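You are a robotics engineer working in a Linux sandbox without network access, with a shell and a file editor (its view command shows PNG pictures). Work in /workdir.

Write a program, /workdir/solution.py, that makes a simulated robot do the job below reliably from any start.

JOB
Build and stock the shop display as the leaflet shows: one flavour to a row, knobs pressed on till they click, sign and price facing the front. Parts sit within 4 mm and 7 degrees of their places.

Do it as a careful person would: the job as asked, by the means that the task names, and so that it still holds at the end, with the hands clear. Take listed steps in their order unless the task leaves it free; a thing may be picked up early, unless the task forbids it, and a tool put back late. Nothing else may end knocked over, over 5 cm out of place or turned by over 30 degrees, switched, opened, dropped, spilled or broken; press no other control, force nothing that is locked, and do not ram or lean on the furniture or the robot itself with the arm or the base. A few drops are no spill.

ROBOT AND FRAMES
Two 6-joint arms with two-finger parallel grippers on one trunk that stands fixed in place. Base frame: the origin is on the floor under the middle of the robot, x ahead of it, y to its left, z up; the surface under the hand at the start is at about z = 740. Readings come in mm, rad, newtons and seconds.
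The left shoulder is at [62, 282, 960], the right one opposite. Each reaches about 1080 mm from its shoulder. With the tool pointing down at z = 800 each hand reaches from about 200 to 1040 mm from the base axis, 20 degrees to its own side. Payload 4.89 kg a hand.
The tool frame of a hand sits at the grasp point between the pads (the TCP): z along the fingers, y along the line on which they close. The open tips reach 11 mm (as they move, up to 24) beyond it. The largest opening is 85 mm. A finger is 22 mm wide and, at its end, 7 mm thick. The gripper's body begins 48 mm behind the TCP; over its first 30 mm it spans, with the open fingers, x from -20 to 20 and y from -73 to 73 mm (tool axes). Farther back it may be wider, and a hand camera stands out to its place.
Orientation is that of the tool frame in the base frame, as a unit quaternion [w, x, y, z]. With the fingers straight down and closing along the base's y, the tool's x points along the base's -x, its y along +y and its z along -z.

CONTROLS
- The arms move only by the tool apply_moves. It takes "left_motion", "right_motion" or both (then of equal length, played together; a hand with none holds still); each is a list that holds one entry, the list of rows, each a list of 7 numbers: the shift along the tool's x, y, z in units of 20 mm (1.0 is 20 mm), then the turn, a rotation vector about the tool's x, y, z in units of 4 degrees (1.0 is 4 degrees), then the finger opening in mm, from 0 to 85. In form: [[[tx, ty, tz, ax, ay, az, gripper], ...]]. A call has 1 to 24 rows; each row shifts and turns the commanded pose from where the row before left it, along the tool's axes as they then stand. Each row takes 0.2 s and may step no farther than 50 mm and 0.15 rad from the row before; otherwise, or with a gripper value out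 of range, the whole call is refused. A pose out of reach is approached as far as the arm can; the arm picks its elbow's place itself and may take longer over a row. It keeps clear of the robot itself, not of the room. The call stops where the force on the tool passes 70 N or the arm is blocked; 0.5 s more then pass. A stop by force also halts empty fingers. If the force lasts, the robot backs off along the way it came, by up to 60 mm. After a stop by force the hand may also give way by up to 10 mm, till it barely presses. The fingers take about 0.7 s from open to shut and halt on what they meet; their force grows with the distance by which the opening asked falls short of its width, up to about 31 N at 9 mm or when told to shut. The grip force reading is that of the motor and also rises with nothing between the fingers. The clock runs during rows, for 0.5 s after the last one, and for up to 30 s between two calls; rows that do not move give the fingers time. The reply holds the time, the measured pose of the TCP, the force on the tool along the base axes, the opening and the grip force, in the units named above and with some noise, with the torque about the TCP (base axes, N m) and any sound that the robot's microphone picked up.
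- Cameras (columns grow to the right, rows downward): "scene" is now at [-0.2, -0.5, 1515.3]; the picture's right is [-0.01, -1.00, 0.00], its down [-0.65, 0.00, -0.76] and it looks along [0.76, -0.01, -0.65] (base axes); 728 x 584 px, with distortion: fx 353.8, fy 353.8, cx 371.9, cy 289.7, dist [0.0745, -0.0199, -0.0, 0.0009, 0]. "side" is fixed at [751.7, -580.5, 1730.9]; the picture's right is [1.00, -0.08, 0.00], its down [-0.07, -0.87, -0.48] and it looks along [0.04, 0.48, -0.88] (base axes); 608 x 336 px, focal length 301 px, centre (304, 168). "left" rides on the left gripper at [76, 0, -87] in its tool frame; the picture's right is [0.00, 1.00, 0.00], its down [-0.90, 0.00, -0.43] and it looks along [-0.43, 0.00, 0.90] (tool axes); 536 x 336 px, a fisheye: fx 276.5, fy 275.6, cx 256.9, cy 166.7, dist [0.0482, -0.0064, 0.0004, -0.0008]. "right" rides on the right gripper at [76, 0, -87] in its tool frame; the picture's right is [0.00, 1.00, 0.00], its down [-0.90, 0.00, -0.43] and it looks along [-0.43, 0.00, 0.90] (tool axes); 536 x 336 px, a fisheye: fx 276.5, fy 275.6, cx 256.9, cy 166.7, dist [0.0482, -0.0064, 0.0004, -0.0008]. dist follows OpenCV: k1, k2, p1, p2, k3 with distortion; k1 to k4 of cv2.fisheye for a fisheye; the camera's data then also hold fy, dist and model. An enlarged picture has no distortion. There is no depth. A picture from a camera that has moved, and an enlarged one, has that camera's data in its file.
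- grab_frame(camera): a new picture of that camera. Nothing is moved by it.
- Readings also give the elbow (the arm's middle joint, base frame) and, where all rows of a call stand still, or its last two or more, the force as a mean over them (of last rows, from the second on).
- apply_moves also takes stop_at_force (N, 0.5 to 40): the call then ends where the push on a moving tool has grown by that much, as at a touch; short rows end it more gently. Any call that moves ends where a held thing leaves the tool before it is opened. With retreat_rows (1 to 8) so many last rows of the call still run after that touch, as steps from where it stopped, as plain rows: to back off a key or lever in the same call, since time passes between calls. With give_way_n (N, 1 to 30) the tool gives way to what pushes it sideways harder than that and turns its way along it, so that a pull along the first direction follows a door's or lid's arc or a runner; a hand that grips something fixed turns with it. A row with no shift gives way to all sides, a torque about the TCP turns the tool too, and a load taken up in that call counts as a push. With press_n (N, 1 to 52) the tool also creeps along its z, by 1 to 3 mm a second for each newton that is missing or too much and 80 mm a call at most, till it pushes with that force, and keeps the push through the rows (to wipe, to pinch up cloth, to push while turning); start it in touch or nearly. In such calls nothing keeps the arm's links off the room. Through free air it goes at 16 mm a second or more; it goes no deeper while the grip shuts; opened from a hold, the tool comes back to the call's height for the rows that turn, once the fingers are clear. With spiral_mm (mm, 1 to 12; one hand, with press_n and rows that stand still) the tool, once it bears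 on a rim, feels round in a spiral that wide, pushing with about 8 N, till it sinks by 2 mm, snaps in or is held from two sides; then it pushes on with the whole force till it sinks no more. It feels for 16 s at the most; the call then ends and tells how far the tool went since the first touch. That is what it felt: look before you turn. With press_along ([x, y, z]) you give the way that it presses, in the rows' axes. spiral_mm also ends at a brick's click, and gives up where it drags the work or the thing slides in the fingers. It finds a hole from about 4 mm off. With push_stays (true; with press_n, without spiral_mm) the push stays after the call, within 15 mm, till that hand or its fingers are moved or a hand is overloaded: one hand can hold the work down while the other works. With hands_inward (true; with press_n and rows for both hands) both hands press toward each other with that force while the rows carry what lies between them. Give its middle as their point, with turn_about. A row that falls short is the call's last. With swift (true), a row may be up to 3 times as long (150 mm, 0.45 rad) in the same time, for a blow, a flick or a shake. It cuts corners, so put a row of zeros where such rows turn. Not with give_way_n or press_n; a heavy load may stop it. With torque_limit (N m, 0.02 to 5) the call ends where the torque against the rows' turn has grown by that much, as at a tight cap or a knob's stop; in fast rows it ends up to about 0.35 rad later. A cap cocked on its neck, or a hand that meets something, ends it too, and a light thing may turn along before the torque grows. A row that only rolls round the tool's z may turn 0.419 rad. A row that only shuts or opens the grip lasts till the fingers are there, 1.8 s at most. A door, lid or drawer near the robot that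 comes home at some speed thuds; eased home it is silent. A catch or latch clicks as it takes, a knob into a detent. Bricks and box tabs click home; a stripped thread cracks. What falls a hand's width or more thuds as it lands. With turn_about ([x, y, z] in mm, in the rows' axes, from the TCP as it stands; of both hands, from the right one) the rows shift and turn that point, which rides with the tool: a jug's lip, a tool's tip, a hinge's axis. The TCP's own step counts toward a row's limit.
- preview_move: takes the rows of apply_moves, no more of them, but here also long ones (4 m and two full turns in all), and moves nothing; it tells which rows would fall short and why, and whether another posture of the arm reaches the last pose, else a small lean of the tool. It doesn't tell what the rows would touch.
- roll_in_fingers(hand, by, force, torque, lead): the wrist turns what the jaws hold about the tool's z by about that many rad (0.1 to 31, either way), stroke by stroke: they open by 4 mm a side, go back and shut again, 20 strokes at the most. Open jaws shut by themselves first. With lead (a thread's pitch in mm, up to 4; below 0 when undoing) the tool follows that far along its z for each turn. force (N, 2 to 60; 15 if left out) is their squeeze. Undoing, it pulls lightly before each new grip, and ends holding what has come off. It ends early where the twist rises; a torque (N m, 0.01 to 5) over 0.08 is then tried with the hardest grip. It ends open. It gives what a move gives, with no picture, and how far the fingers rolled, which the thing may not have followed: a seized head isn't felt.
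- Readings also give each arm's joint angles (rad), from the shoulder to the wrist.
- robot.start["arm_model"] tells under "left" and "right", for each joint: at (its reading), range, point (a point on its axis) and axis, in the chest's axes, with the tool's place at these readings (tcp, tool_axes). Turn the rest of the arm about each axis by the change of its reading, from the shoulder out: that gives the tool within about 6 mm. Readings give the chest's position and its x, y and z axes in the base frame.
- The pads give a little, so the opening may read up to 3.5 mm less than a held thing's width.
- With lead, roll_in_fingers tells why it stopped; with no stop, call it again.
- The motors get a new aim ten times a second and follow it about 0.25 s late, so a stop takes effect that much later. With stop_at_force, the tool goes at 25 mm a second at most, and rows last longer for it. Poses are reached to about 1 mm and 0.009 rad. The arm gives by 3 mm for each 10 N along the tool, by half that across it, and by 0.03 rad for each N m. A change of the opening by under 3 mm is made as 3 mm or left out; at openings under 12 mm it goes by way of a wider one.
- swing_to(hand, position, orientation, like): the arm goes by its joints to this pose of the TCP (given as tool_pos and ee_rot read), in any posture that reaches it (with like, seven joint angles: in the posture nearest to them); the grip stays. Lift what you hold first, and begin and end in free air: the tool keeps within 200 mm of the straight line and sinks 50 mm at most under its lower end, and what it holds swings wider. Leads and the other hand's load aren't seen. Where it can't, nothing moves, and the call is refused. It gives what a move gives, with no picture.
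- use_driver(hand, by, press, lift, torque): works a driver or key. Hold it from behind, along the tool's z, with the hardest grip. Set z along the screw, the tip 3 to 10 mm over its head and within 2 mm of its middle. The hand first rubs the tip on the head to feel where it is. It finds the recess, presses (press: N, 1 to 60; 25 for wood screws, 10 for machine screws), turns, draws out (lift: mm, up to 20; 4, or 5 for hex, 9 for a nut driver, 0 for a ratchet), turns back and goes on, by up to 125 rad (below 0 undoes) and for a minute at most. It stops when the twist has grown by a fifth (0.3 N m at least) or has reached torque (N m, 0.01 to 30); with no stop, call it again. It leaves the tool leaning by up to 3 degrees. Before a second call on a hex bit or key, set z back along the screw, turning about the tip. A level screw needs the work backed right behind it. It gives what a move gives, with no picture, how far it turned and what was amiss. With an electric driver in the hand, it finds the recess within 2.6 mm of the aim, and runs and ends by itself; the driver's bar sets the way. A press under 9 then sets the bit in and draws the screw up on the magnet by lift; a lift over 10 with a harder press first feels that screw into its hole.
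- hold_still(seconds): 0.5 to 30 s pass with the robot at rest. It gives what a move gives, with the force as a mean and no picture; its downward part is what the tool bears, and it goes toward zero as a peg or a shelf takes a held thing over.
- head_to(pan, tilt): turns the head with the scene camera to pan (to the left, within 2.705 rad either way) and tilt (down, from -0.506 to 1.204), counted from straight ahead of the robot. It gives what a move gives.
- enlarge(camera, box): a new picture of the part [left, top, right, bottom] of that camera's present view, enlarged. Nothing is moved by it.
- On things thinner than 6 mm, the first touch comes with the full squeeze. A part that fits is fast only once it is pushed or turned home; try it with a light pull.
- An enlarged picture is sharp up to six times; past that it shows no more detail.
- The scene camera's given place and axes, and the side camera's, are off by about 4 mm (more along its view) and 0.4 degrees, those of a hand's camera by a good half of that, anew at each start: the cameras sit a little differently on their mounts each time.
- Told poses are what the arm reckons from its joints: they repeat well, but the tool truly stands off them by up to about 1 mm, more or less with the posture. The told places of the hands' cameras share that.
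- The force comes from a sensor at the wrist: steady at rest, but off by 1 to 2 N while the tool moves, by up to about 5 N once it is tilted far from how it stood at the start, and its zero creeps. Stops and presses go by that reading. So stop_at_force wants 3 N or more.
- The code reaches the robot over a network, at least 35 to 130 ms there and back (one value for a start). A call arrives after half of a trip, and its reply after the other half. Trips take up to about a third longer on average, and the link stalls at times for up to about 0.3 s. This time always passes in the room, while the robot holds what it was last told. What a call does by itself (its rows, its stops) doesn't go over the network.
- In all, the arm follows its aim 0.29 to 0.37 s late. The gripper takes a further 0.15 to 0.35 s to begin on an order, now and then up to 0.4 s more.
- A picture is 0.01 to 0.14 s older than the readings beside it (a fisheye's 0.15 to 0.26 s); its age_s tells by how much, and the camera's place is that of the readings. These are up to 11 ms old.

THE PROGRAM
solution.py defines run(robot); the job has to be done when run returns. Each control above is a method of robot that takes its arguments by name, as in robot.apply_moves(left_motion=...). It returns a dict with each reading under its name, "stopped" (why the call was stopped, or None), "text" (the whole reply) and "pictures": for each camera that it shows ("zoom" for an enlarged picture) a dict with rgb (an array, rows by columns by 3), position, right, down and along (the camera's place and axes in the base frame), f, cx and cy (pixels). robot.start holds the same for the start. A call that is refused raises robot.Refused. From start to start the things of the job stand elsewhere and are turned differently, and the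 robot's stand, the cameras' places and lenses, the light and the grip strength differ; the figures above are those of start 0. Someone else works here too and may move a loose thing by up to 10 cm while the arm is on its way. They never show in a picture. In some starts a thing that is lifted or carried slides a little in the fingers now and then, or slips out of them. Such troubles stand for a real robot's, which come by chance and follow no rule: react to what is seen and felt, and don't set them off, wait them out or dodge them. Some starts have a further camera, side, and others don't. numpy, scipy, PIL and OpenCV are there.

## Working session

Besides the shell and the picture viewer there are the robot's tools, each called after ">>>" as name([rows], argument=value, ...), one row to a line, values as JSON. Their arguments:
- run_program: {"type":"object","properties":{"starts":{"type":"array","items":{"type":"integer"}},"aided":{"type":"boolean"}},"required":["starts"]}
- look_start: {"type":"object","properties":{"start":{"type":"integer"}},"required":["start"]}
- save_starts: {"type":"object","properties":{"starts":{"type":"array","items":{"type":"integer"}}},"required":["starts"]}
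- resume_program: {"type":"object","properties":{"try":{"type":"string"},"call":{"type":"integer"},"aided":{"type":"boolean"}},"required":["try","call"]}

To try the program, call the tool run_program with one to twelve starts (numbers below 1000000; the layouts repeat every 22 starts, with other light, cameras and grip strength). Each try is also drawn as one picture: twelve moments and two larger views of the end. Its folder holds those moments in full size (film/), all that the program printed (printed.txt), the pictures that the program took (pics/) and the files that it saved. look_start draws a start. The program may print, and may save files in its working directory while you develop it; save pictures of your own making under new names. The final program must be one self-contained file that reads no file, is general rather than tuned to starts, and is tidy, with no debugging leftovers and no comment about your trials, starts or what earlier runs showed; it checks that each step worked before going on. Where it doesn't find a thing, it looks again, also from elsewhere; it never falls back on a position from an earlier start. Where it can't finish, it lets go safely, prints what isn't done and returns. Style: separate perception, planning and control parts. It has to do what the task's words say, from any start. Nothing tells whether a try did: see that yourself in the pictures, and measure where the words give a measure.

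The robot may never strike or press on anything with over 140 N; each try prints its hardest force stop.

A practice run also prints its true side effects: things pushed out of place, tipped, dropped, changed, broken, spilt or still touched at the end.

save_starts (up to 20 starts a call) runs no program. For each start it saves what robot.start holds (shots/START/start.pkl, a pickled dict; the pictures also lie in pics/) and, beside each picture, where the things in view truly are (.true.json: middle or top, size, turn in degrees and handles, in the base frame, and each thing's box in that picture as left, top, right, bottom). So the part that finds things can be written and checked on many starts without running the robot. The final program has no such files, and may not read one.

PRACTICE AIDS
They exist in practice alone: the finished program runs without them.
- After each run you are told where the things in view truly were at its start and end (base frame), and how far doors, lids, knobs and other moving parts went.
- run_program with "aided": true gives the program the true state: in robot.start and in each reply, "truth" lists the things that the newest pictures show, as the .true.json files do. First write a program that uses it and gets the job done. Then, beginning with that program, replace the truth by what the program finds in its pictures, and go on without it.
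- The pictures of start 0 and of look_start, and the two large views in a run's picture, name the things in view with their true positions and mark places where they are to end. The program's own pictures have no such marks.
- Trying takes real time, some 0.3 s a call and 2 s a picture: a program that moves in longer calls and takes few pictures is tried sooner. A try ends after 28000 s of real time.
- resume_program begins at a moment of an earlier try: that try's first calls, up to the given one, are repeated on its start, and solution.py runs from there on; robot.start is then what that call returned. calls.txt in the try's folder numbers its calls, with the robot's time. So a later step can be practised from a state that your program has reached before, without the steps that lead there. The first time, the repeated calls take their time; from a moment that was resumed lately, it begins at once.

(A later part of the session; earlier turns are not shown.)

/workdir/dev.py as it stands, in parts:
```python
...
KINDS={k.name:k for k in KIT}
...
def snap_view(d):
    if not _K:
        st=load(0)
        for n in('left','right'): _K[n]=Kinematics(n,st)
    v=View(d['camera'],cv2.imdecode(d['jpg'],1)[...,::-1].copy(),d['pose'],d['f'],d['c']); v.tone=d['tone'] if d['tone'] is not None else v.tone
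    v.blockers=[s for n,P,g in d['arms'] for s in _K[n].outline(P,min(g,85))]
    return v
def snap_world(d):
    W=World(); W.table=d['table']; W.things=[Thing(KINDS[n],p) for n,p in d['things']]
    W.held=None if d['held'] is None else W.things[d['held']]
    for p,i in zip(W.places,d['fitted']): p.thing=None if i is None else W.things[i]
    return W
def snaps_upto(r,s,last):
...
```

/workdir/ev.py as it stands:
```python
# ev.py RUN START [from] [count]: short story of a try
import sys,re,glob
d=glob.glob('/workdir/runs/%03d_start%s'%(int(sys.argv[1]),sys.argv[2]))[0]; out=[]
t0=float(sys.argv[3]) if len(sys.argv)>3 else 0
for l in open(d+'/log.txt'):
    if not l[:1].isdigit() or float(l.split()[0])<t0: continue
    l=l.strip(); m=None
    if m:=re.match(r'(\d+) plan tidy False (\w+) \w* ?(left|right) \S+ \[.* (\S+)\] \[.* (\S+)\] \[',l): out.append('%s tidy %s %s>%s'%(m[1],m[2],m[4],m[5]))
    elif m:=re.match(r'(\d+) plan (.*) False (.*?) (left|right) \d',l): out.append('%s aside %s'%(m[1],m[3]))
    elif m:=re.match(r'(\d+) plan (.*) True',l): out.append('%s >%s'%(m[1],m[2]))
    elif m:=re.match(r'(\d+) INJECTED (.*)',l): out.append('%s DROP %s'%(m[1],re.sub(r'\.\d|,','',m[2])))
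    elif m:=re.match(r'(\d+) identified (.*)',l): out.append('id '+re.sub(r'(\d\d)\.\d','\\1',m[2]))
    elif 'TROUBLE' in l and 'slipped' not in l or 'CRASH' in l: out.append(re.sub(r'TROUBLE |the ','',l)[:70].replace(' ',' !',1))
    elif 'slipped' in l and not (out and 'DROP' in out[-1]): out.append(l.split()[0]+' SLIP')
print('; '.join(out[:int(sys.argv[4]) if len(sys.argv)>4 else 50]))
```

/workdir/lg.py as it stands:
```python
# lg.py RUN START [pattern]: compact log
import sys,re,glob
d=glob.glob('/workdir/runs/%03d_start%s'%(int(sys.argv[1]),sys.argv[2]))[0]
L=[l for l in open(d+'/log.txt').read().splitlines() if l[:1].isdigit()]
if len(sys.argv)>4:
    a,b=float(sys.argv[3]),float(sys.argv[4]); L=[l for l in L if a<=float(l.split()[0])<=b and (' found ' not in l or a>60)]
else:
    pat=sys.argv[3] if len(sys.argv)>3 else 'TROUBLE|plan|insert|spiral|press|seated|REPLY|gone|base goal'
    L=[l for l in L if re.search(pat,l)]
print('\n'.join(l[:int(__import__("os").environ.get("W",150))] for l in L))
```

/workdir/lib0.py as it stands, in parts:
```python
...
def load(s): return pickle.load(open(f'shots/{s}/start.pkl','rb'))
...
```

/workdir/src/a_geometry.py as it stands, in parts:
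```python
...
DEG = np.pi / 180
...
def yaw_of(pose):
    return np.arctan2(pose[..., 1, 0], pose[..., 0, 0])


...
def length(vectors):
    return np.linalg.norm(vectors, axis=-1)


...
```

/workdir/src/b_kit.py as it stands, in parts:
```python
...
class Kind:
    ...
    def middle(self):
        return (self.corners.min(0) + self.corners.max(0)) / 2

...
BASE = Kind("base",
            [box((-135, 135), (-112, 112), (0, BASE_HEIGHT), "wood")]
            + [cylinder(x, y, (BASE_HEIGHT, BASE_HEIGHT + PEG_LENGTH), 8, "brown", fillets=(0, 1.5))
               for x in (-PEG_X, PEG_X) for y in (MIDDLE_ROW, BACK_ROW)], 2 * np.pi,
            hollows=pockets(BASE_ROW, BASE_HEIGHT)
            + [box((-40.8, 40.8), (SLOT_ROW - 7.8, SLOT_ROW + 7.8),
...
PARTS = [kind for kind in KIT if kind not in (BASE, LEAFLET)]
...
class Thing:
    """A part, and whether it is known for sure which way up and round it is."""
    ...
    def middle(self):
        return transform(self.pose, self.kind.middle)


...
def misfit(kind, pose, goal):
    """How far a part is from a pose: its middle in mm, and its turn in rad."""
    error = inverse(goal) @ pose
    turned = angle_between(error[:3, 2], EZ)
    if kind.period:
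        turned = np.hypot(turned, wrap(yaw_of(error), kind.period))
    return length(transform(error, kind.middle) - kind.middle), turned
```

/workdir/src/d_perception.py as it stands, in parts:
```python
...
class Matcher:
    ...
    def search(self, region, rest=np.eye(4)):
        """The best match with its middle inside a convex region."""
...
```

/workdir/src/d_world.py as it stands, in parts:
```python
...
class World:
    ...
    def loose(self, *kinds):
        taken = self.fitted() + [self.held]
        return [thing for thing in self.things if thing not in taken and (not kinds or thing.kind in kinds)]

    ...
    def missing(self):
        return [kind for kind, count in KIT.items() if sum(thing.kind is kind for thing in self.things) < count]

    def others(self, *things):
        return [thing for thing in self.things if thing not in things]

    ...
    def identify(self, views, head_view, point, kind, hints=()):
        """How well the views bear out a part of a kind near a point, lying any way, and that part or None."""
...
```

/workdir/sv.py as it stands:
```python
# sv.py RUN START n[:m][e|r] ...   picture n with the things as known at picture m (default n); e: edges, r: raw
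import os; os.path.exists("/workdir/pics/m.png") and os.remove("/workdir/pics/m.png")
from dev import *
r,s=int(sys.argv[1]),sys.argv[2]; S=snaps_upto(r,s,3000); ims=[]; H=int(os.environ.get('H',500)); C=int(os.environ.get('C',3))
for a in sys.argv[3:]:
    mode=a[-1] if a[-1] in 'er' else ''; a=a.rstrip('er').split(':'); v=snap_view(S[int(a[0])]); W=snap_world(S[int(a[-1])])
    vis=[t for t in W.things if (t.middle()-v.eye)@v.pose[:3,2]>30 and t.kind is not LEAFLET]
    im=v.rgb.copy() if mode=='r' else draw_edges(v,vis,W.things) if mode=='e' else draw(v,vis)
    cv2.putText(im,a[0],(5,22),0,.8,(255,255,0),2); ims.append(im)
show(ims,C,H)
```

```bash
cd /workdir && cat src/b_kit.py; cat exp/idsets.py
```

```text
# ======================================================================================
# Model of the kit.  Each part has its origin in the middle of its underside,
# x along its length and its front toward -y.
# ======================================================================================

TABLE = 740.0
PEG_X, MIDDLE_ROW, BACK_ROW, BASE_ROW, SLOT_ROW = 118.0, 15.0, 81.0, -51.0, -97.0
POCKET_XS, POCKET_DEPTH = (-68.0, 0.0, 68.0), 8.0
BASE_HEIGHT, SHELF_HEIGHT = 20.0, 12.0
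SHORT_HEIGHT, TALL_HEIGHT, PEG_LENGTH, PIN_LENGTH = 26.0, 60.0, 13.0, 23.0


@dataclass(eq=False)
class Mark:
    """Points on a patch that tells which way up a part is, and points on a plain patch beside it.

    Both face along the normal.  The contrast says how the logs of their red, green and blue differ.
    """
    points: np.ndarray
    plain: np.ndarray
    normal: np.ndarray
    contrast: tuple

    def facing(self, pose, eye):
        """How well the mark can be seen from a point, from 0 to 1."""
        toward = unit(eye - transform(pose, self.points.mean(0)))
        return np.clip(4 * dot(pose[:3, :3] @ self.normal, toward) - 1, 0, 1)


@dataclass(eq=False)
class Kind:
    """Shape and colours of a part.

    It looks the same after a turn by period; 0 means round.  Falls are the turns, in degrees,
    in which it comes to rest when it is knocked over.  Half a turn about one of its flips leaves
    its outline much the same.  Contents show through a clear wall.
    """
    name: str
    solids: list
    period: float = 0.0
    hollows: tuple = ()
    labels: tuple = ()
    falls: tuple = ()
    flips: tuple = ()
    contents: tuple = ()
    mark: Mark = None

    @cached_property
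    def corners(self):
        return np.vstack([solid.corners() for solid in self.solids])

    @cached_property
    def spheres(self):
        return np.vstack([solid.spheres() for solid in self.solids])

    @cached_property
    def middle(self):
        return (self.corners.min(0) + self.corners.max(0)) / 2

    @cached_property
    def size(self):
        return np.ptp(self.corners, axis=0)

    @cached_property
    def rests(self):
        """The ways in which it can rest on a level, with its middle over the origin; upright first."""
        fallen = [turn(fall * DEG) @ shift(*-self.middle) for fall in self.falls]
        return [np.eye(4)] + [raised(pose, -min(solid.moved(pose).lowest() for solid in self.solids))
                              for pose in fallen]

    def twins(self, pose):
        """A pose and those that could be mistaken for it."""
        return [pose] + [pose @ turn(axis * np.pi, self.middle) for axis in self.flips]


def pockets(y, top):
    return [cylinder(x, y, (top - POCKET_DEPTH, top), 48.6, "wood") for x in POCKET_XS]


def post(name, height, colour):
    return Kind(name, [cylinder(0, 0, (0, height), 24, colour, fillets=(0.5, 0.5)),
                       cylinder(0, 0, (height, height + PIN_LENGTH), 8, "brown", fillets=(0, 1.5))], falls=(90 * EX,))


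def tub(colour, *snack_colours):
    return Kind(colour + " tub",
                [cylinder(0, 0, (42, 52), 52, colour, fillets=(0, 1.5)), cylinder(0, 0, (0, 42), 47)],
                labels=[cylinder(0, 0, (52, 52.1), 43, colour, "white"),
                        cylinder(0, 0, (52, 52.2), 28, "white", "print")],
                falls=(86.6 * EX, 180 * EX),
                contents=(cylinder(0, 0, (0, 42), 45, "white", "black", *snack_colours),))


BASE = Kind("base",
            [box((-135, 135), (-112, 112), (0, BASE_HEIGHT), "wood")]
            + [cylinder(x, y, (BASE_HEIGHT, BASE_HEIGHT + PEG_LENGTH), 8, "brown", fillets=(0, 1.5))
               for x in (-PEG_X, PEG_X) for y in (MIDDLE_ROW, BACK_ROW)], 2 * np.pi,
            hollows=pockets(BASE_ROW, BASE_HEIGHT)
            + [box((-40.8, 40.8), (SLOT_ROW - 7.8, SLOT_ROW + 7.8),
                   (BASE_HEIGHT - POCKET_DEPTH, BASE_HEIGHT), "wood")], flips=(EZ,))
SHELF = Kind("shelf", [box((-135, 135), (-29, 29), (0, SHELF_HEIGHT), "wood")], np.pi,
             hollows=pockets(0, SHELF_HEIGHT)
             + [cylinder(x, 0, (0, SHELF_HEIGHT), 9.6, "wood") for x in (-PEG_X, PEG_X)])
SHORT_POST = post("short post", SHORT_HEIGHT, "brown")
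TALL_POST = post("tall post", TALL_HEIGHT, "green")
KNOB = Kind("knob", [cylinder(0, 0, (0, 20), 22, "orange", fillets=(0.3, 5))],
            falls=(90 * EX, 180 * EX), flips=(EX,), mark=Mark(2.2 * ring(12), 7.5 * ring(12), -EZ, (0, -1, 0)))
SIGN = Kind("header sign",
            [box((-130, 130), (-6, 6), (68, 114), "green")]
            + [cylinder(x, 0, (0, 17), 28, "green", fillets=(0.5, 1)) for x in (-PEG_X, PEG_X)]
            + [cylinder(x, 0, (17, 68), 10, "green") for x in (-PEG_X, PEG_X)], 2 * np.pi,
            labels=[box((-130, 130), (-6.1, -6), (68, 114), "white", "print", "brown", "black")],
            falls=(94 * EX, -94 * EX), flips=(EZ,))
PRICE = Kind("price block", [box((-40, 40), (-7, 7), (0, 32), "blue")], 2 * np.pi,
             labels=[box((-40, 40), (-7.1, -7), (0, 32), "white", "red", "brown", "wood", "black")],
             falls=(90 * EX, -90 * EX, 90 * EY, -90 * EY, 180 * EX), flips=(EX, EY, EZ),
             mark=Mark(*(lattice(spread(27, 2), [-7], zs) for zs in (range(20, 25), range(8, 13))), -EY, (1, -1, 0)))
YELLOW_TUB, RED_TUB, BROWN_TUB = tub("yellow", "print", "wood"), tub("red", "brown", "wood", "orange"), tub("brown")
TUBS = YELLOW_TUB, RED_TUB, BROWN_TUB
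LEAFLET = Kind("leaflet",
               [box((-212, 212), (0, 3), (0, 304), "white", "wood", "print")
                .moved(shift(y=-95) @ turn(EX * -30.5 * DEG)),
                box((-212, 212), (-3, 0), (0, 262)).moved(shift(y=97) @ turn(EX * 8 * DEG))], 2 * np.pi)

KIT = {BASE: 1, SHELF: 2, LEAFLET: 1, SIGN: 1, YELLOW_TUB: 3, RED_TUB: 3, BROWN_TUB: 3, PRICE: 1,
       TALL_POST: 2, SHORT_POST: 2, KNOB: 2}
PARTS = [kind for kind in KIT if kind not in (BASE, LEAFLET)]


@dataclass(eq=False)
class Thing:
    """A part, and whether it is known for sure which way up and round it is."""
    kind: Kind
    pose: np.ndarray
    sure: bool = True

    @property
    def upright(self):
        return self.pose[2, 2] > 0.8

    def solids(self):
        return [solid.moved(self.pose) for solid in self.kind.solids]

    def middle(self):
        return transform(self.pose, self.kind.middle)


def solids_of(things):
    return [solid for thing in things for solid in thing.solids()]


@dataclass(eq=False)
class Place:
    """Where a part belongs, in the base's frame, how deep it goes in and what carries it."""
    name: str
    kind: Kind
    pose: np.ndarray
    depth: float
    supports: tuple = ()
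    thing: Thing = None
    clicked: bool = False


def leaflet_steps():
    """The places in the display, grouped by the leaflet's steps from the second on."""
    sides = (("left", -PEG_X), ("right", PEG_X))
    middle, top = BASE_HEIGHT + SHORT_HEIGHT, BASE_HEIGHT + TALL_HEIGHT
    stub = PIN_LENGTH - SHELF_HEIGHT

    def posts(kind, y):
        return [Place(f"{side} {kind.name}", kind, shift(x, y, BASE_HEIGHT), PEG_LENGTH) for side, x in sides]

    def row(kind, y, level, *supports):
        return [Place(f"{side} {kind.name}", kind, shift(x, y, level - POCKET_DEPTH), POCKET_DEPTH, supports)
                for side, x in zip(("left", "middle", "right"), POCKET_XS)][::-1]

    tall, short = posts(TALL_POST, BACK_ROW), posts(SHORT_POST, MIDDLE_ROW)
    middle_shelf = Place("middle shelf", SHELF, shift(0, MIDDLE_ROW, middle), PIN_LENGTH, tuple(short))
    top_shelf = Place("top shelf", SHELF, shift(0, BACK_ROW, top), PIN_LENGTH, tuple(tall))
    knobs = [Place(f"{side} knob", KNOB, shift(x, MIDDLE_ROW, middle + SHELF_HEIGHT), stub, (under,))
             for (side, x), under in zip(sides, short)]
    return [tall + short,
            [middle_shelf, top_shelf],
            knobs,
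            row(YELLOW_TUB, BACK_ROW, top + SHELF_HEIGHT, top_shelf),
            row(RED_TUB, MIDDLE_ROW, middle + SHELF_HEIGHT, middle_shelf),
            row(BROWN_TUB, BASE_ROW, BASE_HEIGHT),
            [Place("price block", PRICE, shift(0, SLOT_ROW, BASE_HEIGHT - POCKET_DEPTH), POCKET_DEPTH),
             Place("header sign", SIGN, shift(0, BACK_ROW, top + SHELF_HEIGHT), stub, tuple(tall))]]


def equivalents(kind, pose, count=36):
    """The poses in which a kind looks the same as in the given one."""
    angles = np.arange(0, 2 * np.pi - 1e-6, kind.period or 2 * np.pi / count)
    return pose @ resting(np.c_[np.zeros((len(angles), 2)), angles], shift(z=-TABLE))


def on_table(pose):
    """The pose of a thing that stands on the table, from one that is a little off in height or tilt."""
    return shift(*pose[:2, 3], TABLE) @ turn(EZ * yaw_of(pose))


def rest_of(pose):
    """The way in which a thing rests: its pose, taken to the origin."""
    return shift(*-pose[:2, 3], -TABLE) @ pose


def resting(spots, rest):
    """Poses on the table from rows of x, y and yaw, for a thing that rests in the given way."""
    poses = np.tile(np.eye(4), (len(spots), 1, 1))
    poses[:, :2, 3], poses[:, 2, 3] = spots[:, :2], TABLE
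    poses[:, 0, 0] = poses[:, 1, 1] = np.cos(spots[:, 2])
    poses[:, 1, 0] = np.sin(spots[:, 2])
    poses[:, 0, 1] = -poses[:, 1, 0]
    return poses @ rest


def misfit(kind, pose, goal):
    """How far a part is from a pose: its middle in mm, and its turn in rad."""
    error = inverse(goal) @ pose
    turned = angle_between(error[:3, 2], EZ)
    if kind.period:
        turned = np.hypot(turned, wrap(yaw_of(error), kind.period))
    return length(transform(error, kind.middle) - kind.middle), turned
from dev import *
def idsets(r,s,t0=0,t1=9999):
    L=open(run_dir(r,s)+'/log.txt').read().splitlines(); pics=[]; out=[]
    for l in L:
        w=l.split()
        if len(w)>2 and w[1]=='pic': pics.append((int(w[2]),w[3]))
        if len(w)>2 and w[1]=='identified' and t0<=float(w[0])<=t1:
            k=max(i for i,p in enumerate(pics) if p[1]=='scene')
            out.append((int(w[0]),[p[0] for p in pics[k:]],np.array(l[l.rindex('[')+1:l.rindex(']')].split(),float),' '.join(w[2:4])))
    return out
if __name__=='__main__':
    for s,a,b in((2,823,1000),(4,432,600),(5,488,710),(5,870,999),(6,481,515),(8,555,700)):
        print(s)
        for x in idsets(30,s,a,b): print('  ',*x)
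```

```bash
cd /workdir && python3 lg.py 031 281 1030 1190 | grep -v lies | cut -c1-160 | head -70; H=420 C=3 python3 sv.py 031 281 486r 491r 494r 496r
```

```text
1033 pic 514 right
1043 pic 517 left
1043 pic 518 scene
1048 pic 520 left
1053 pic 522 left
1053 identified None [871.8 223.4 754.0]
1053 pic 523 scene
1060 pic 526 left
1068 pic 529 left
1068 identified None [1139.0 236.7 754.0]
1080 pic 533 right
1083 pic 535 right
1091 pic 538 left
1102 pic 542 right
1105 pic 544 right
1105 not seen header sign [945.2 -294.6] 0.17 0.48
1105 pic 545 scene
1114 pic 548 right
1122 pic 551 right
1122 identified None [1177.8 -156.5 754.0]
1134 pic 555 left
1145 pic 558 right
1145 not seen header sign [945.2 -294.6] 0.29 0.35
1145 pic 559 scene
1148 pic 561 right
1154 pic 563 right
1154 identified None [640.9 -2.8 770.0]
1163 pic 566 right
1163 pic 567 scene
1167 pic 569 right
1176 pic 572 right
1176 identified None [1074.2 -144.9 774.0]
1187 pic 576 left
1187 TROUBLE no price block is to be found 
```

View /workdir/pics/m.png

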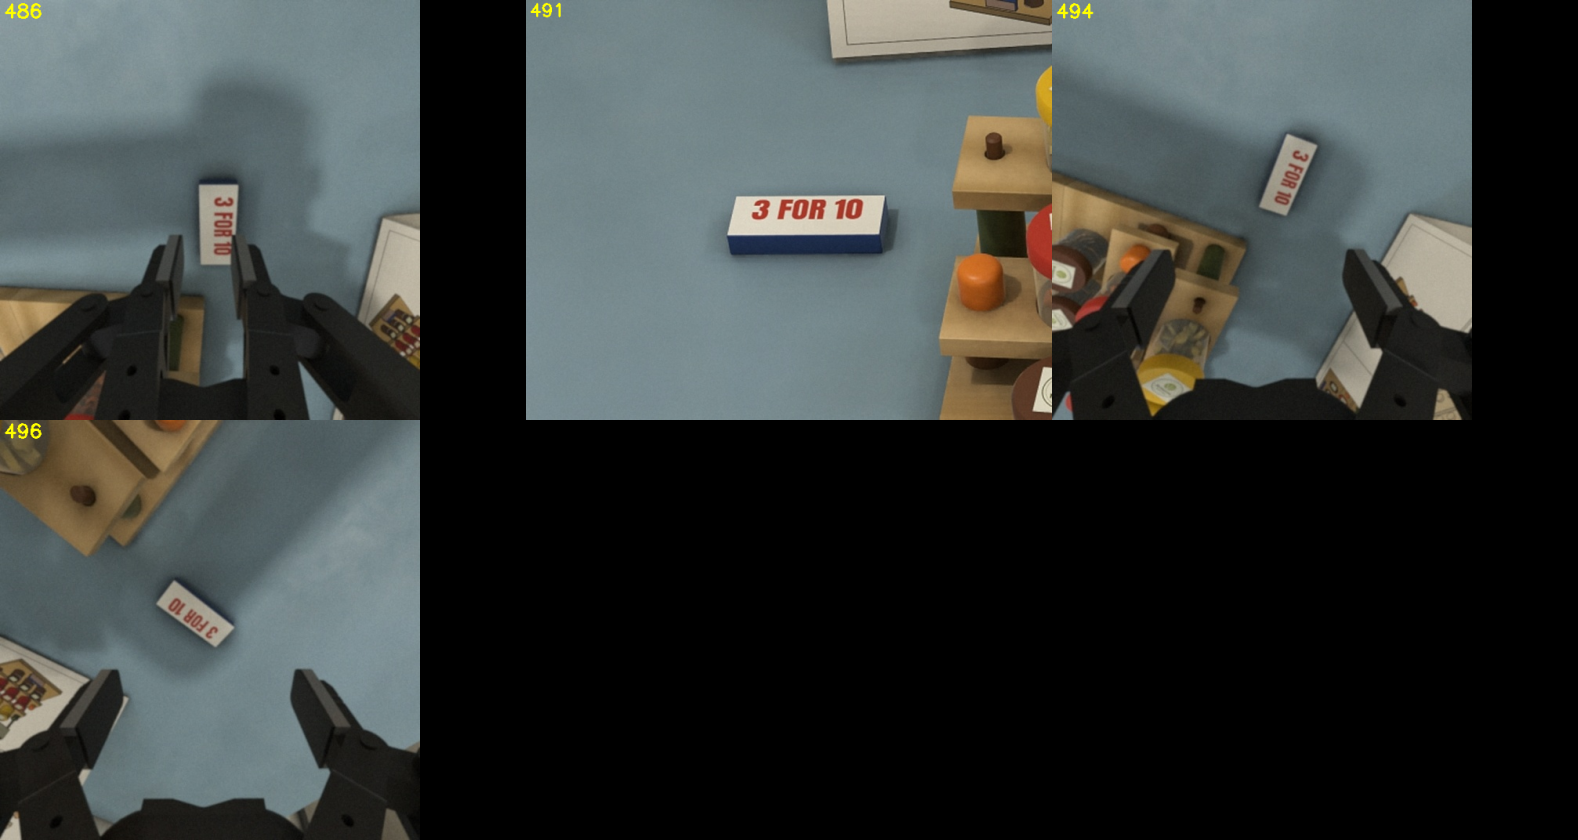

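```bash
cd /workdir && python3 ev.py 031 281 0 60; python3 lg.py 031 281 "price" | head -30 | cut -c1-200
```

```text
id price block up 1.00 [650 47 756]; 230 >left tall post; 272 >right tall post; 312 >left short post; 349 >right short post; 387 >middle shelf; 432 >top shelf; 475 >left knob; 528 >right knob; 585 >right yellow tub; 626 >middle yellow tub; 661 >left yellow tub; 695 >right red tub; 732 >middle red tub; 766 >left red tub; 803 >right brown tub; 808 !brown tub is not where it was; 808 >right brown tub; 845 >middle brown tub; 864 SLIP; id brown tub up 1.00 [790 208 766]; 886 >middle brown tub; 920 >left brown tub; 956 >price block; 961 !price block is not where it was; id None [845 217 754]; id None [644 5.5 768]; id None [865 118 838]; id None [871 223 754]; id None [1139 236 754]; id None [1177 -156 754]; id None [640 -2.8 770]; id None [1074 -144 774]; 1187 !no price block is to be found; id None [845 217 754]; id None [644 5.5 768]; id None [865 116 838]; id None [872 223 754]; id None [1138 236 754]; id None [1178 -155 754]; id None [640 -3.2 770]; id None [1076 -143 770]; 1406 !no price block is to be found; id None [845 217 754]; id None [644 5.5 768]; id None [865 114 838]; id None [872 223 754]; id None [1140 236 754]; id None [1178 -155 754]; id None [641 -3.5 770]; id None [773 29 846]; id None [781 -42 806]; id None [1076 -144 770]; 1655 !no price block is to be found; id None [845 217 754]; id None [644 5.5 768]; id None [866 117 838]; id None [858 57 882]; id None [872 223 754]; id None [1139 236 754]
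7 found price block [650.9 52.6 740.0] 0.92 1.00
46 found price block [650.5 47.0 740.0] 0.91 1.00
69   lies price block [650.9 47.4 756.0] 1.00 0.96 267 0.90 0.00
69   lies price block [650.9 47.4 756.0] -1.00 0.96 267 0.70 0.00
69   lies price block [650.9 47.4 756.0] -1.00 0.96 267 0.91 0.00
69   lies price block [650.9 47.4 756.0] 1.00 0.96 267 0.67 0.00
69   lies price block [650.8 47.4 755.2] 1.00 0.96 267 0.90 -0.00
69   lies price block [650.8 47.4 755.2] -1.00 0.96 267 0.68 0.00
69   lies price block [650.8 47.4 755.2] -1.00 0.96 267 0.90 0.00
69   lies price block [650.8 47.4 755.2] 1.00 0.96 267 0.66 0.00
69   lies price block [650.9 47.4 756.0] 1.00 0.97 267 0.67 0.00
69   lies price block [650.9 47.4 756.0] -1.00 0.97 267 0.91 0.00
69   lies price block [650.9 47.4 756.0] -1.00 0.97 267 0.70 0.00
69   lies price block [650.9 47.4 756.0] 1.00 0.97 267 0.90 0.00
69   lies price block [652.5 43.8 757.6] 0.96 0.63 251 0.83 0.00
69   lies price block [652.5 43.8 757.6] -0.96 0.63 251 0.85 0.00
69   lies price block [652.5 43.8 757.6] -0.96 0.63 251 0.84 0.00
69   lies price block [652.5 43.8 757.6] 0.96 0.63 251 0.86 0.00
69   lies price block [586.6 27.1 747.0] 0.00 0.11 189 0.70 -0.98
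69   lies price block [586.6 27.1 747.0] -0.00 0.11 189 -0.89 0.00
69   lies price block [586.6 27.1 747.0] -0.00 0.11 189 0.69 -0.94
69   lies price block [586.6 27.1 747.0] 0.00 0.11 189 -0.89 0.00
69   lies price block [573.6 25.5 735.3] -0.21 0.24 158 0.84 -0.97
69   lies price block [573.6 25.5 735.3] 0.21 0.24 158 -0.85 0.00
69   lies price block [573.6 25.5 735.3] 0.21 0.24 158 0.84 -1.00
69   lies price block [573.6 25.5 735.3] -0.21 0.24 158 -0.85 0.00
69   lies price block [587.6 73.0 747.0] 0.00 0.23 198 0.69 -0.99
69   lies price block [587.6 73.0 747.0] -0.00 0.23 198 -0.89 0.00
69   lies price block [587.6 73.0 747.0] -0.00 0.23 198 0.68 -0.88
69   lies price block [587.6 73.0 747.0] 0.00 0.23 198 -0.89 0.00
```

```bash
cd /workdir && cat exp/watch.py exp/grid.py; ls exp; cat src/f_control.py
```

```text
# watch.py RUN START KINDPREFIX t0 t1: crops of every picture that should show the thing
from dev import *
r,s,name,t0,t1=int(sys.argv[1]),sys.argv[2],sys.argv[3],float(sys.argv[4]),float(sys.argv[5])
T={int(l.split()[2]):float(l.split()[0]) for l in open(run_dir(r,s)+'/log.txt') if ' pic ' in l}
ns=[n for n in T if t0<=T[n]<=t1]; S=snaps_upto(r,s,max(ns)); ims=[]
t=[t for t in snap_world(S[ns[0]]).things if t.kind.name.startswith(name)][int(os.environ.get('I',0))]; print(t.pose.round(1))
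for n in ns:
    v=snap_view(S[n])
    if (t.middle()-v.eye)@v.pose[:3,2]>30 and v.shows(v.project(transform(t.pose,t.kind.corners))).mean()>.3:
        im=draw(v,[t]); cv2.putText(im,'%d t%d'%(n,T[n]),(5,40),0,1.4,(255,255,0),3); ims.append(im)
k=int(os.environ.get('N',20)); print(len(ims)); ims=[ims[int(i)] for i in np.linspace(0,len(ims)-1,min(k,len(ims)))]
show(ims,5,260)
# grid.py RUN S:n[r] ...
from dev import *
r=int(sys.argv[1]); ims=[]
for a in sys.argv[2:]:
    s,n=a.split(':'); raw=n.endswith('r'); n=int(n.rstrip('r')); S=snaps_upto(r,s,n); v=snap_view(S[n]); W=snap_world(S[n])
    im=v.rgb.copy() if raw else draw(v,[t for t in W.things if (t.middle()-v.eye)@v.pose[:3,2]>30 and t.kind is not LEAFLET])
    cv2.putText(im,a,(5,30),0,1,(255,255,0),2); ims.append(im)
show(ims,int(os.environ.get('C',3)),int(os.environ.get('H',420)))
agree.py
base.py
calib.py
colours.py
crops.py
dbg1.py
dbg254.py
drops.py
fallen.py
fallsim.py
faulty.py
faulty2.py
gather.py
grid.py
hand.py
idsets.py
jobsim.py
knobcrop.py
leaf.py
lineup.py
mkworlds.py
moved.py
plansim.py
pricedata.py
pricelabel.py
priceshow.py
pricetest.py
probe.py
reid.py
scatter.py
seatstats.py
side.py
slips.py
stats.py
t1.py
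tones.py
tones2.py
tones3.py
topview.py
watch.py
wtest.py


# ======================================================================================
# Control: the arms
# ======================================================================================

class Trouble(Exception):
    """A step did not go as it should."""


def pose_reading(reply, name):
    rotation = Rotation.from_quat(np.roll(reply[name + "_ee_rot"], -1))
    return make_pose(reply[name + "_tool_pos"], rotation.as_matrix())


class Arm(Kinematics):
    """Drives one arm and keeps its commanded pose, its readings and what it holds."""

    def __init__(self, robot, name):
        super().__init__(name, robot.start)
        self.robot = robot
        self.load = self.hold = self.firm_hold = self.load_width = None
        self.heard_click = False
        self.read(robot.start)
        self.command, self.opening = self.pose, FULL_OPENING

    def read(self, reply):
        self.pose = pose_reading(reply, self.name)
        self.gap = reply[self.name + "_finger_gap"]
        self.force = np.array(reply[self.name + "_wrist_force"])
        self.heard_click |= any(sound in str(reply.get("heard")) for sound in ("snap", "click"))
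        if self.load:
            self.load.pose = self.pose @ self.hold

    def solids(self):
        return self.outline(self.pose, min(self.gap, FULL_OPENING))

    def play(self, poses, rest=0, **options):
        """Commands the poses, a row each, and then some rows at rest; returns the last reply."""
        poses = list(poses)
        poses += (poses[-1:] or [self.command]) * rest
        for first in range(0, len(poses), 24):
            batch = poses[first:first + 24]
            steps = inverse(np.array([self.command] + batch[:-1])) @ np.array(batch)
            rows = np.c_[steps[:, :3, 3] / 20, rotvec_of(steps) / (4 * DEG), np.full(len(batch), self.opening)]
            reply = self.robot.apply_moves(**{self.name + "_motion": [rows.tolist()]}, **options)
            self.read(reply)
            self.command = self.pose if reply["stopped"] or "press_n" in options else batch[-1]
            trace(self, reply, options)  #D
            if self.load and (abs(self.gap - self.load_width) > 4 or "left the tool" in str(reply["stopped"])):
                raise Trouble(f"the {self.load.kind.name} slipped in the fingers")
            if reply["stopped"]:
                break
        error = inverse(self.command) @ self.pose
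        if rest > 1 and length(self.force) < 6 and (length(error[:3, 3]) > 3 or length(rotvec_of(error)) > 0.02):
            note("adrift", error[:3, 3], rotvec_of(error) / DEG)  #D
            self.command = self.pose  # at rest in free air the hand is where the robot's own aim is
        return reply

    def travel(self, waypoints):
        """Goes through free air along the waypoints, easing in and out."""
        fine = np.vstack([self.coordinates(self.command), along_path(waypoints, 3.0, 0.009)])
        picks, speed = [0], 0
        while picks[-1] < len(fine) - 1:
            left = len(fine) - 1 - picks[-1]
            speed = min(speed + 4, 13, int(np.sqrt(6 * left)) + 1, left)
            picks.append(picks[-1] + speed)
        reply = self.play(tool_poses(fine[picks[1:]]), rest=2)
        if reply["stopped"]:
            raise Trouble(f"the {self.name} arm stopped: {reply['stopped']}")

    def glide(self, motion, step, rest=0, **options):
        """Moves the commanded pose by a small motion, given in the base frame, in rows of a given length."""
        start, end = self.command, motion @ self.command
        rotvec, way = rotvec_of(motion), (end - start)[:3, 3]
        count = int(max(length(way) / step, length(rotvec) / 0.04)) + 1
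        poses = [shift(*way * part) @ turn(rotvec * part, start[:3, 3]) @ start
                 for part in np.arange(1, count + 1) / count]
        return self.play(poses, rest, **options)

    def settle(self, goal, marks=((0, 0, 15),), tolerance=0.4, tries=5):
        """Brings marks that ride with the tool to where they are at the goal, going by the readings."""
        marks, wanted = np.array(marks, float), transform(goal, marks)
        for attempt in range(tries):
            error = length(transform(self.pose, marks) - wanted).max()
            if error < tolerance * (1 + 0.25 * attempt):
                break
            motion = goal @ inverse(self.pose)
            if attempt:
                middle = transform(self.pose, marks).mean(0)
                rotvec = rotvec_of(motion) * 0.7 * (len(marks) > 1)
                motion = shift(*0.7 * (wanted.mean(0) - middle)) @ turn(rotvec, middle)
            reply = self.glide(motion, 10.0, rest=1)
            if reply["stopped"]:
                raise Trouble(f"the {self.name} arm stopped: {reply['stopped']}")
        note("settle", attempt, (transform(self.pose, marks) - wanted).ravel())  #D

    def rise(self, height, step=12.0):
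        level = self.command[2, 3] + height
        for _ in range(2):
            if abs(level - self.command[2, 3]) > 3:
                self.glide(shift(z=level - self.command[2, 3]), step, rest=2)

    def feel_down(self, depth, force, step=2.5):
        """Goes straight down, but no farther than to a touch; tells whether it touched."""
        return bool(self.glide(shift(z=-depth), step, rest=2, stop_at_force=force)["stopped"])

    def press_down(self, force, **options):
        return self.play([], rest=8, press_n=force, press_along=(-self.pose[2, :3]).tolist(), **options)

    def set_fingers(self, opening):
        opening, before = float(np.clip(opening, 0, FULL_OPENING)), self.opening
        self.opening = opening
        if opening != before:
            self.play([], rest=3)

    def take(self, thing, hold):
        self.load, self.hold, self.firm_hold, self.load_width = thing, hold, hold, self.gap
        thing.pose = self.pose @ hold

    def let_go(self, opening):
        self.load = None
        self.set_fingers(opening)
```

```bash
cd /workdir && python3 lg.py 031 281 69 232 | grep -v "lies\|settle\|  fit" | cut -c1-160 | head -60; python3 exp/watch.py 031 281 price 100 965 2>&1 | tail -3 || true; python3 -m exp.watch 031 281 price 225 965
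```

```text
69 pic 24 left
69 identified price block up 1.00 [650.9 47.4 756.0]
69 base goal [738.1 -0.7] -93.50
78 pic 26 left
78   along price block [23.7 -0.2] 0.88 122 0.52 166
83 pic 29 left
83   along price block [38.7 -0.4] 0.83 42 0.60 47
88 gripped red tub 51.70 [-0.2 -0.4 -0.5]
94 pic 35 left
105 pic 41 left
105 base goal [738.1 -0.7] -93.50
117 pic 45 right
122 pic 48 right
125 gripped knob 21.60 [-0.8 0.0 -0.2]
130 pic 53 right
141 pic 59 right
141   along shelf [8.0 0.2] 1.00 185 1.00 185
141 not seen header sign [945.2 -294.6] 0.02 0.03
141 not seen tall post [815.2 -228.5] 0.00 0.00
141 base goal [738.1 -0.7] -93.50
144 pic 61 right
148 pic 63 right
148   along price block [23.5 1.4] 0.97 30 0.82 33
152 gripped knob 21.60 [-0.1 0.6 0.4]
158 pic 68 right
169 pic 74 right
169 not seen header sign [945.2 -294.6] 0.29 0.32
169 base goal [738.1 -0.7] -93.50
175 adrift [-1.0 -3.0 2.0] [-0.5 0.0 -0.0]
181 pic 77 left
186 pic 80 left
189 gripped price block 13.90 [-0.2 0.4 -0.3]
195 pic 85 left
207 pic 91 left
207 base goal [738.1 -0.7] -93.50
212 pic 93 left
212 display [0.4 0.1 -0.0] 0.98 239
216 pic 95 left
216 display [-0.5 0.2 -0.0] 0.99 150
219 gripped base 20.70 [-0.3 0.0 -0.2]
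230 pic 102 left
230 display [0.2 -0.5 -0.0] 0.98 249
230 plan left tall post True tall post right 1.43 [27.1 -0.0 16.0]
 [-0.000e+00  0.000e+00  1.000e+00  7.400e+02]
 [ 0.000e+00  0.000e+00  0.000e+00  1.000e+00]]
51
[[-1.000e-01  1.000e+00  0.000e+00  8.557e+02]
 [-1.000e+00 -1.000e-01  0.000e+00  2.224e+02]
 [ 0.000e+00  0.000e+00  1.000e+00  7.400e+02]
 [ 0.000e+00  0.000e+00  0.000e+00  1.000e+00]]
53
```

View /workdir/pics/m.png

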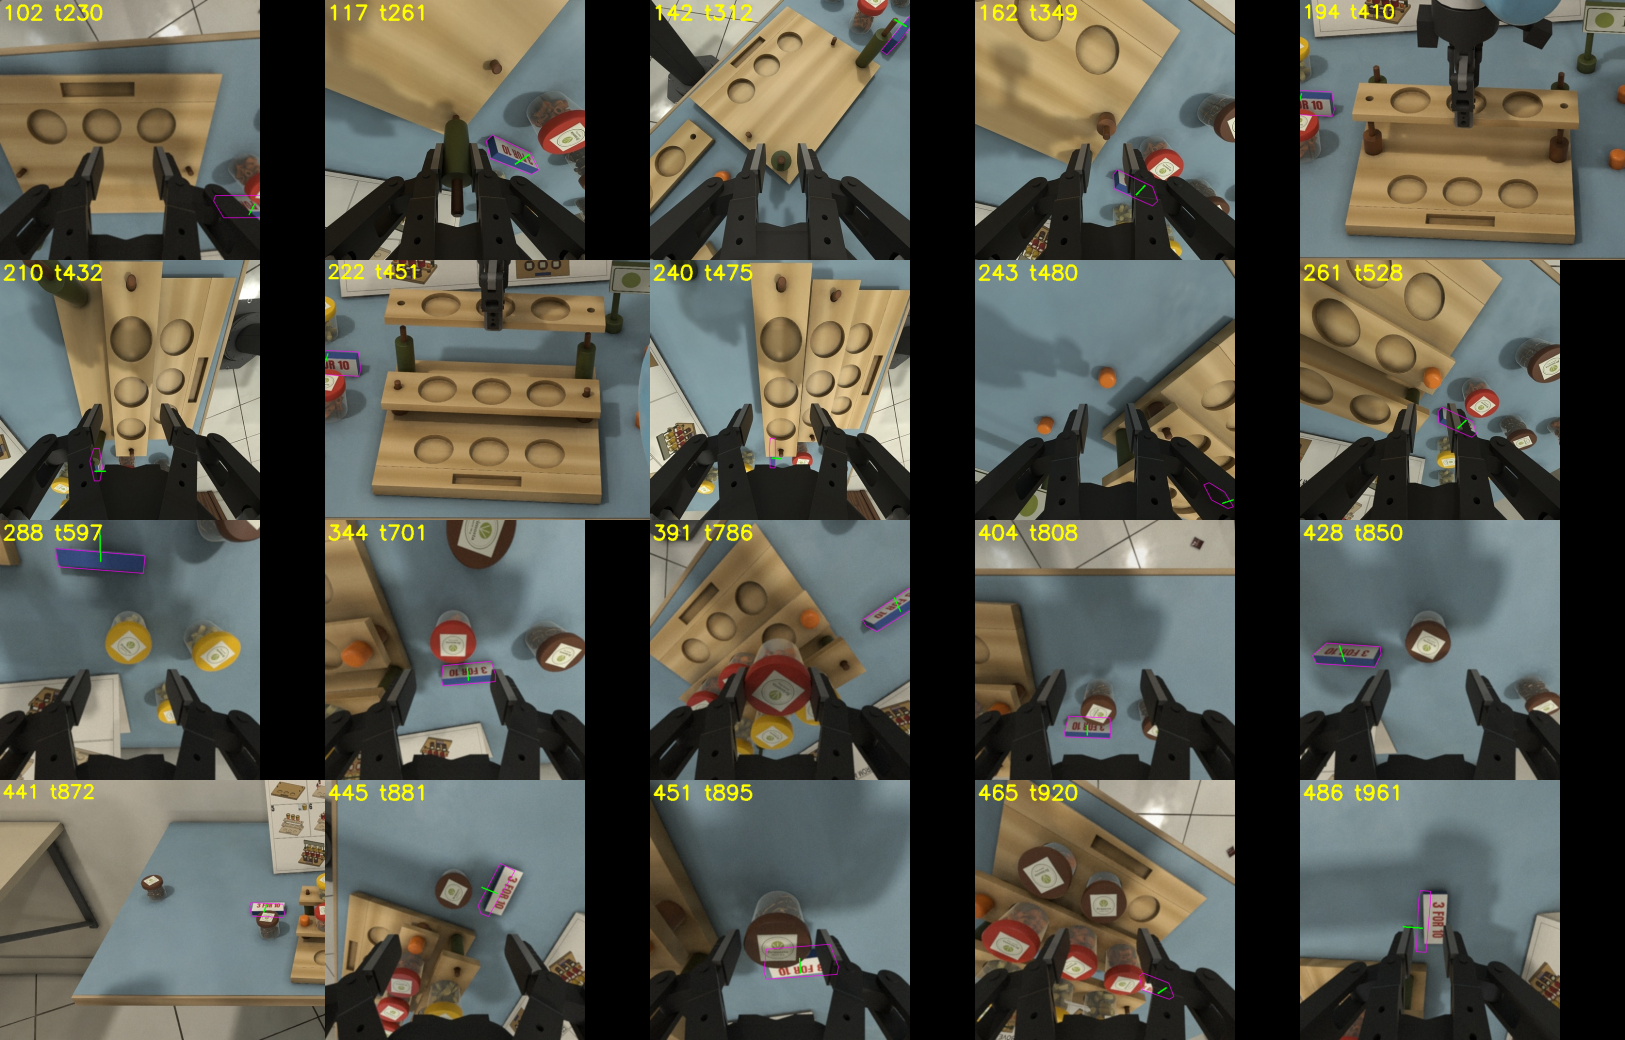

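```bash
cd /workdir && cat exp/reid.py; cat src/z_debug.py; ls runs | sed 's/_start.*//' | uniq -c | tail -16; df -h /workdir | tail -1
```

```text
# reid.py RUN START [tmax] [tmin]: repeat each identification of a try with the present code
from dev import *
import dev,re
np.set_printoptions(precision=0,suppress=True)
if os.environ.get('V'): dev.note=lambda *a: print('   ',*[round(float(x),2) if isinstance(x,float) else x for x in a])
r,s=int(sys.argv[1]),sys.argv[2]; tmax=float(sys.argv[3]) if len(sys.argv)>3 else 1e9; tmin=float(sys.argv[4]) if len(sys.argv)>4 else 0
ev=[]; pics=[]; sc=[]
for l in open(run_dir(r,s)+'/log.txt'):
    if m:=re.match(r'(\d+) pic (\d+) (left|right|scene)',l): (sc if m[3]=='scene' else pics).append(int(m[2]))
    if (m:=re.match(r'(\d+) identified (.*?)( up \S+)? \[(.*)\]',l)) and tmin<=float(m[1])<=tmax: ev.append((m[1],pics[-2:],sc[-3:],m[2],m[3],np.array(m[4].split(),float)))
S=snaps_upto(r,s,ev[-1][1][-1]); seen=[]; same=0; T0=time.time()
for t,ns,hs,name,up,p in ev:
    if any(n==name and u==up and length(p-q)<12 for n,u,q in seen): continue
    seen.append((name,up,p)); V=[snap_view(S[n]) for n in ns]; W=snap_world(S[ns[-1]])
    H=[snap_view(S[n]) for n in hs[::-1]]; H=next((h for h in H if h.shows(h.project(p),30)),H[0])
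    near=[x for x in W.loose(*PINCHES) if length(x.middle()-p)<25 and (name=='None' or x.kind.name==name)]
    W.things=W.others(*near[:1]); kinds=[near[0].kind] if near else [k for k in W.missing() if k in PINCHES]
    if not kinds: continue
    m,x=max((W.identify(V,H,p,k,[q.pose for q in near[:1]]) for k in kinds),key=lambda o:o[0])
    if os.environ.get('A') or not((x is None and name=='None') or (x and x.kind.name==name and abs(x.pose[2,2]-float(up[4:]))<.1 and length(x.middle()-p)<4)):
        print(t,ns,'was',name,up,p,'now',x and '%s up %.2f %s yaw %.0f merit %.2f'%(x.kind.name,x.pose[2,2],x.middle(),yaw_of(x.pose)/DEG,m),flush=True)
    else: same+=1
print('same',same,'of',len(seen),'%.0fs'%(time.time()-T0))


# development only
import pickle as _pickle
_D = dict(job=None, clock=0.0, n=0, file=None)
def _fmt(a):
    try: return _fmt0(a)
    except Exception: return str(a)
def _guarded(run):
    def wrapped(robot):
        try: run(robot)
        except Exception:
            import traceback; text = traceback.format_exc(); note("CRASH", text)
            raise SystemExit("CRASH " + " | ".join(text.splitlines()[-4:])[:300])
    return wrapped
def _fmt0(a):
    if isinstance(a, (float, np.floating)): return "%.2f" % a
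    if isinstance(a, (np.ndarray, tuple)): return "[" + " ".join("%.1f" % v if abs(v) > 0.3 or isinstance(a, np.ndarray) else "%.3f" % v for v in np.ravel(a)) + "]"
    return str(a)
def note(*a):
    with open("log.txt", "a") as f: f.write("%.0f " % _D["clock"] + " ".join(_fmt(x) for x in a) + "\n")
def delta(frame, a, b):
    d = inverse(frame) @ b @ inverse(a) @ frame
    return np.r_[d[:3, 3], rotvec_of(d) / DEG]
import time as _time
_T0 = _time.time()
def trace(arm, reply, options):
    if reply["clock"] > 2600 or _time.time() - _T0 > 2400: raise SystemExit("watchdog")
    _D["clock"] = reply["clock"]; _D["n"] += 1
    extra = {k: v for k, v in reply.items() if not k.startswith(("left", "right", "chest", "head", "stopped")) and k not in ("text", "clock", "pictures", "stopped", "truth")}
    with open("moves.txt", "a") as f:
        f.write("#%d %.1f %s %s %s gap %.1f F %s T %s %s %s %s\n" % (_D["n"], reply["clock"], arm.name[0], _fmt(arm.pose[:3, 3]), _fmt(arm.pose[:3, 3] - arm.command[:3, 3]), arm.gap, _fmt(arm.force), reply[arm.name + "_wrist_torque"], options or "", (reply["stopped"] or "")[:75], extra or ""))
    if extra or (reply["stopped"] and "stop_at_force" not in options): note("REPLY", reply["stopped"], extra)
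def start_notes(job): _D["job"] = job
def snapshot(view):
    _D["n"] += 1; w = _D["job"].world
    note("pic", _D["n"], view.camera)
    with open("snaps.pkl", "ab") as f:
        _pickle.dump(dict(n=_D["n"], camera=view.camera, jpg=cv2.imencode(".jpg", view.rgb[..., ::-1], [1, 95])[1], pose=view.pose, f=view.focal, c=view.centre, tone=view.tone,
                          arms=[(a.name, a.pose, a.gap) for a in _D["job"].arms], table=w.table, held=w.things.index(w.held) if w.held in w.things else None,
                          fitted=[w.things.index(p.thing) if p.thing else None for p in w.places], things=[(t.kind.name, t.pose) for t in w.things]), f)
class Faulty:
    """Practice only: lets go of a carried part in mid-air, as a slip would."""
    def __init__(self, robot, chances):
        self.robot, self.chances, self.force = robot, dict(chances), False
        self.rng = np.random.default_rng(int(abs(sum(robot.start["left_tool_pos"]) * 1000)) + int(robot.start["pictures"]["scene"]["rgb"].sum() % 100000))
    def __getattr__(self, name): return getattr(self.robot, name)
    def apply_moves(self, **kw):
        job = _D["job"]; key = next(k for k in kw if k.endswith("_motion")); rows = kw[key][0]
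        arm = next(a for a in job.arms if key.startswith(a.name))
        moving = sum(any(abs(v) > 1e-6 for v in r[:6]) for r in rows)
        if arm.load and len(kw) == 1 and moving >= 6 and rows[0][6] == 0:
            name = arm.load.kind.name; chance = self.chances.get(name, self.chances.get(name.split()[-1], 0))
            if self.force or self.rng.random() < chance:
                for k in (name, name.split()[-1]):
                    if k in self.chances: self.chances[k] *= 0.5
                k = max(moving - 4, 2) if self.force else int(self.rng.integers(2, moving))
                rows = [r[:6] + [0.0 if i < k else min(arm.load_width + 14, 85)] for i, r in enumerate(rows[:k + 3])]
                self.robot.apply_moves(**{key: [rows]})
                reply = dict(self.robot.apply_moves(**{key: [[[0.0] * 7] * 3]}))
                reply["stopped"] = "injected: the held thing left the tool"
                note("INJECTED", name, reply[arm.name + "_tool_pos"])
                return reply
        return self.robot.apply_moves(**kw)
run = _guarded(run)
      4 015
      1 016
      1 017
      6 018
      3 019
      4 020
      4 021
     10 022
     10 023
     12 024
     12 025
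     12 027
     12 028
     12 029
      8 030
     12 031
/dev/vda        252G   13G   69G  16% /
```

```bash
cd /workdir && cat > exp/idcollect.py <<'E'
# collects all identification events of past runs -> idevents.pkl
from dev import *
import re
out=[]
for d in sorted(glob.glob('/workdir/runs/0[23]?_start*')):
    r=int(d.split('/')[-1][:3]); s=d.split('start')[-1]
    if r<23 or not os.path.exists(d+'/log.txt'): continue
    ev=[]; pics=[]
    for l in open(d+'/log.txt'):
        if m:=re.match(r'(\d+) pic (\d+) (left|right|scene)',l): pics.append((int(m[2]),m[3]))
        if m:=re.match(r'(\d+) identified (.*?)( up \S+)? \[(.*)\]',l):
            k=max(i for i,p in enumerate(pics) if p[1]=='scene')
            if len(pics)-k in(2,3): ev.append((int(m[1]),[p[0] for p in pics[k:]],m[2],m[3],np.array(m[4].split(),float)))
    if not ev: continue
    S=snaps_upto(r,s,ev[-1][1][-1]); seen=[]
    for t,ns,name,up,p in ev:
        if any(n==name and u==up and length(p-q)<12 for n,u,q in seen): continue
        seen.append((name,up,p))
        if name=='price block' and t<130 and len(out)%3: continue
        out.append(dict(run=r,start=s,t=t,ns=ns,name=name,up=up,p=p,snaps=[S[n] for n in ns]))
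pickle.dump(out,open('idevents.pkl','wb'))
import collections; print(len(out),collections.Counter(e['name'] for e in out))
E
cat > exp/idreplay.py <<'E'
# idreplay.py TAG [BASE] ; env K = regex on kinds, R = regex on "run:start"
from dev import *
import dev,re,multiprocessing
cv2.setNumThreads(1)
np.set_printoptions(precision=0,suppress=True)
E=pickle.load(open('idevents.pkl','rb'))
def setup(e):
    H,*V=[snap_view(d) for d in e['snaps']]; W=snap_world(e['snaps'][-1]); p=e['p']
    near=[x for x in W.loose(*PARTS) if length(x.middle()-p)<25 and (e['name']=='None' or x.kind.name==e['name'])]
    W.things=W.others(*near[:1]); kinds=[near[0].kind] if near else [k for k in W.missing() if k in PARTS]
    return W,V,H,p,kinds,[q.pose for q in near[:1]]
def one(i):
    e=E[i]; t0=time.process_time()
    if not re.search(os.environ.get('R',''),'%d:%s'%(e['run'],e['start'])): return None
    W,V,H,p,kinds,hints=setup(e)
    if not kinds or not any(re.search(os.environ.get('K',''),k.name) for k in kinds): return None
    m,x=max((W.identify(V,H,p,k,hints) for k in kinds),key=lambda o:o[0])
    return (m,x and x.kind.name,x and x.pose,time.process_time()-t0)
def text(r):
    if not r[1]: return 'None'
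    x=Thing(KINDS[r[1]],r[2]); return '%s up %.2f %s yaw %.0f merit %.2f'%(r[1],r[2][2,2],x.middle(),yaw_of(r[2])/DEG,r[0])
if __name__=='__main__':
    with multiprocessing.Pool(2) as P: R=P.map(one,range(len(E)),1)
    pickle.dump(R,open('/tmp/id_%s.pkl'%sys.argv[1],'wb'))
    done=[r for r in R if r]; print(len(done),'cpu mean %.1f max %.1f'%(np.mean([r[3] for r in done]),max(r[3] for r in done)),'found',sum(bool(r[1]) for r in done))
    if len(sys.argv)>2:
        B=pickle.load(open('/tmp/id_%s.pkl'%sys.argv[2],'rb'))
        for i,(e,a,b) in enumerate(zip(E,B,R)):
            if a and b and (a[1]!=b[1] or (a[1] and not np.all(np.less(misfit(KINDS[a[1]],a[2],b[2]),(3,.15))))):
                print(i,e['run'],e['start'],e['t'],e['ns'],e['p'],'|',text(a),'->',text(b))
E
time python3 -m exp.idcollect; ls -la idevents.pkl; time OMP_NUM_THREADS=1 OPENBLAS_NUM_THREADS=1 python3 -m exp.idreplay a
```

```text
292 Counter({'None': 123, 'price block': 47, 'short post': 42, 'knob': 19, 'shelf': 17, 'tall post': 15, 'header sign': 11, 'yellow tub': 11, 'red tub': 4, 'brown tub': 3})
-rw-r--r-- 1 agent agent 75063186 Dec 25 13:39 idevents.pkl
289 cpu mean 1.7 max 11.9 found 163
real	0m1.927s
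user	0m1.248s
sys	0m0.753s

real	4m6.767s
user	8m0.391s
sys	0m6.994s
```

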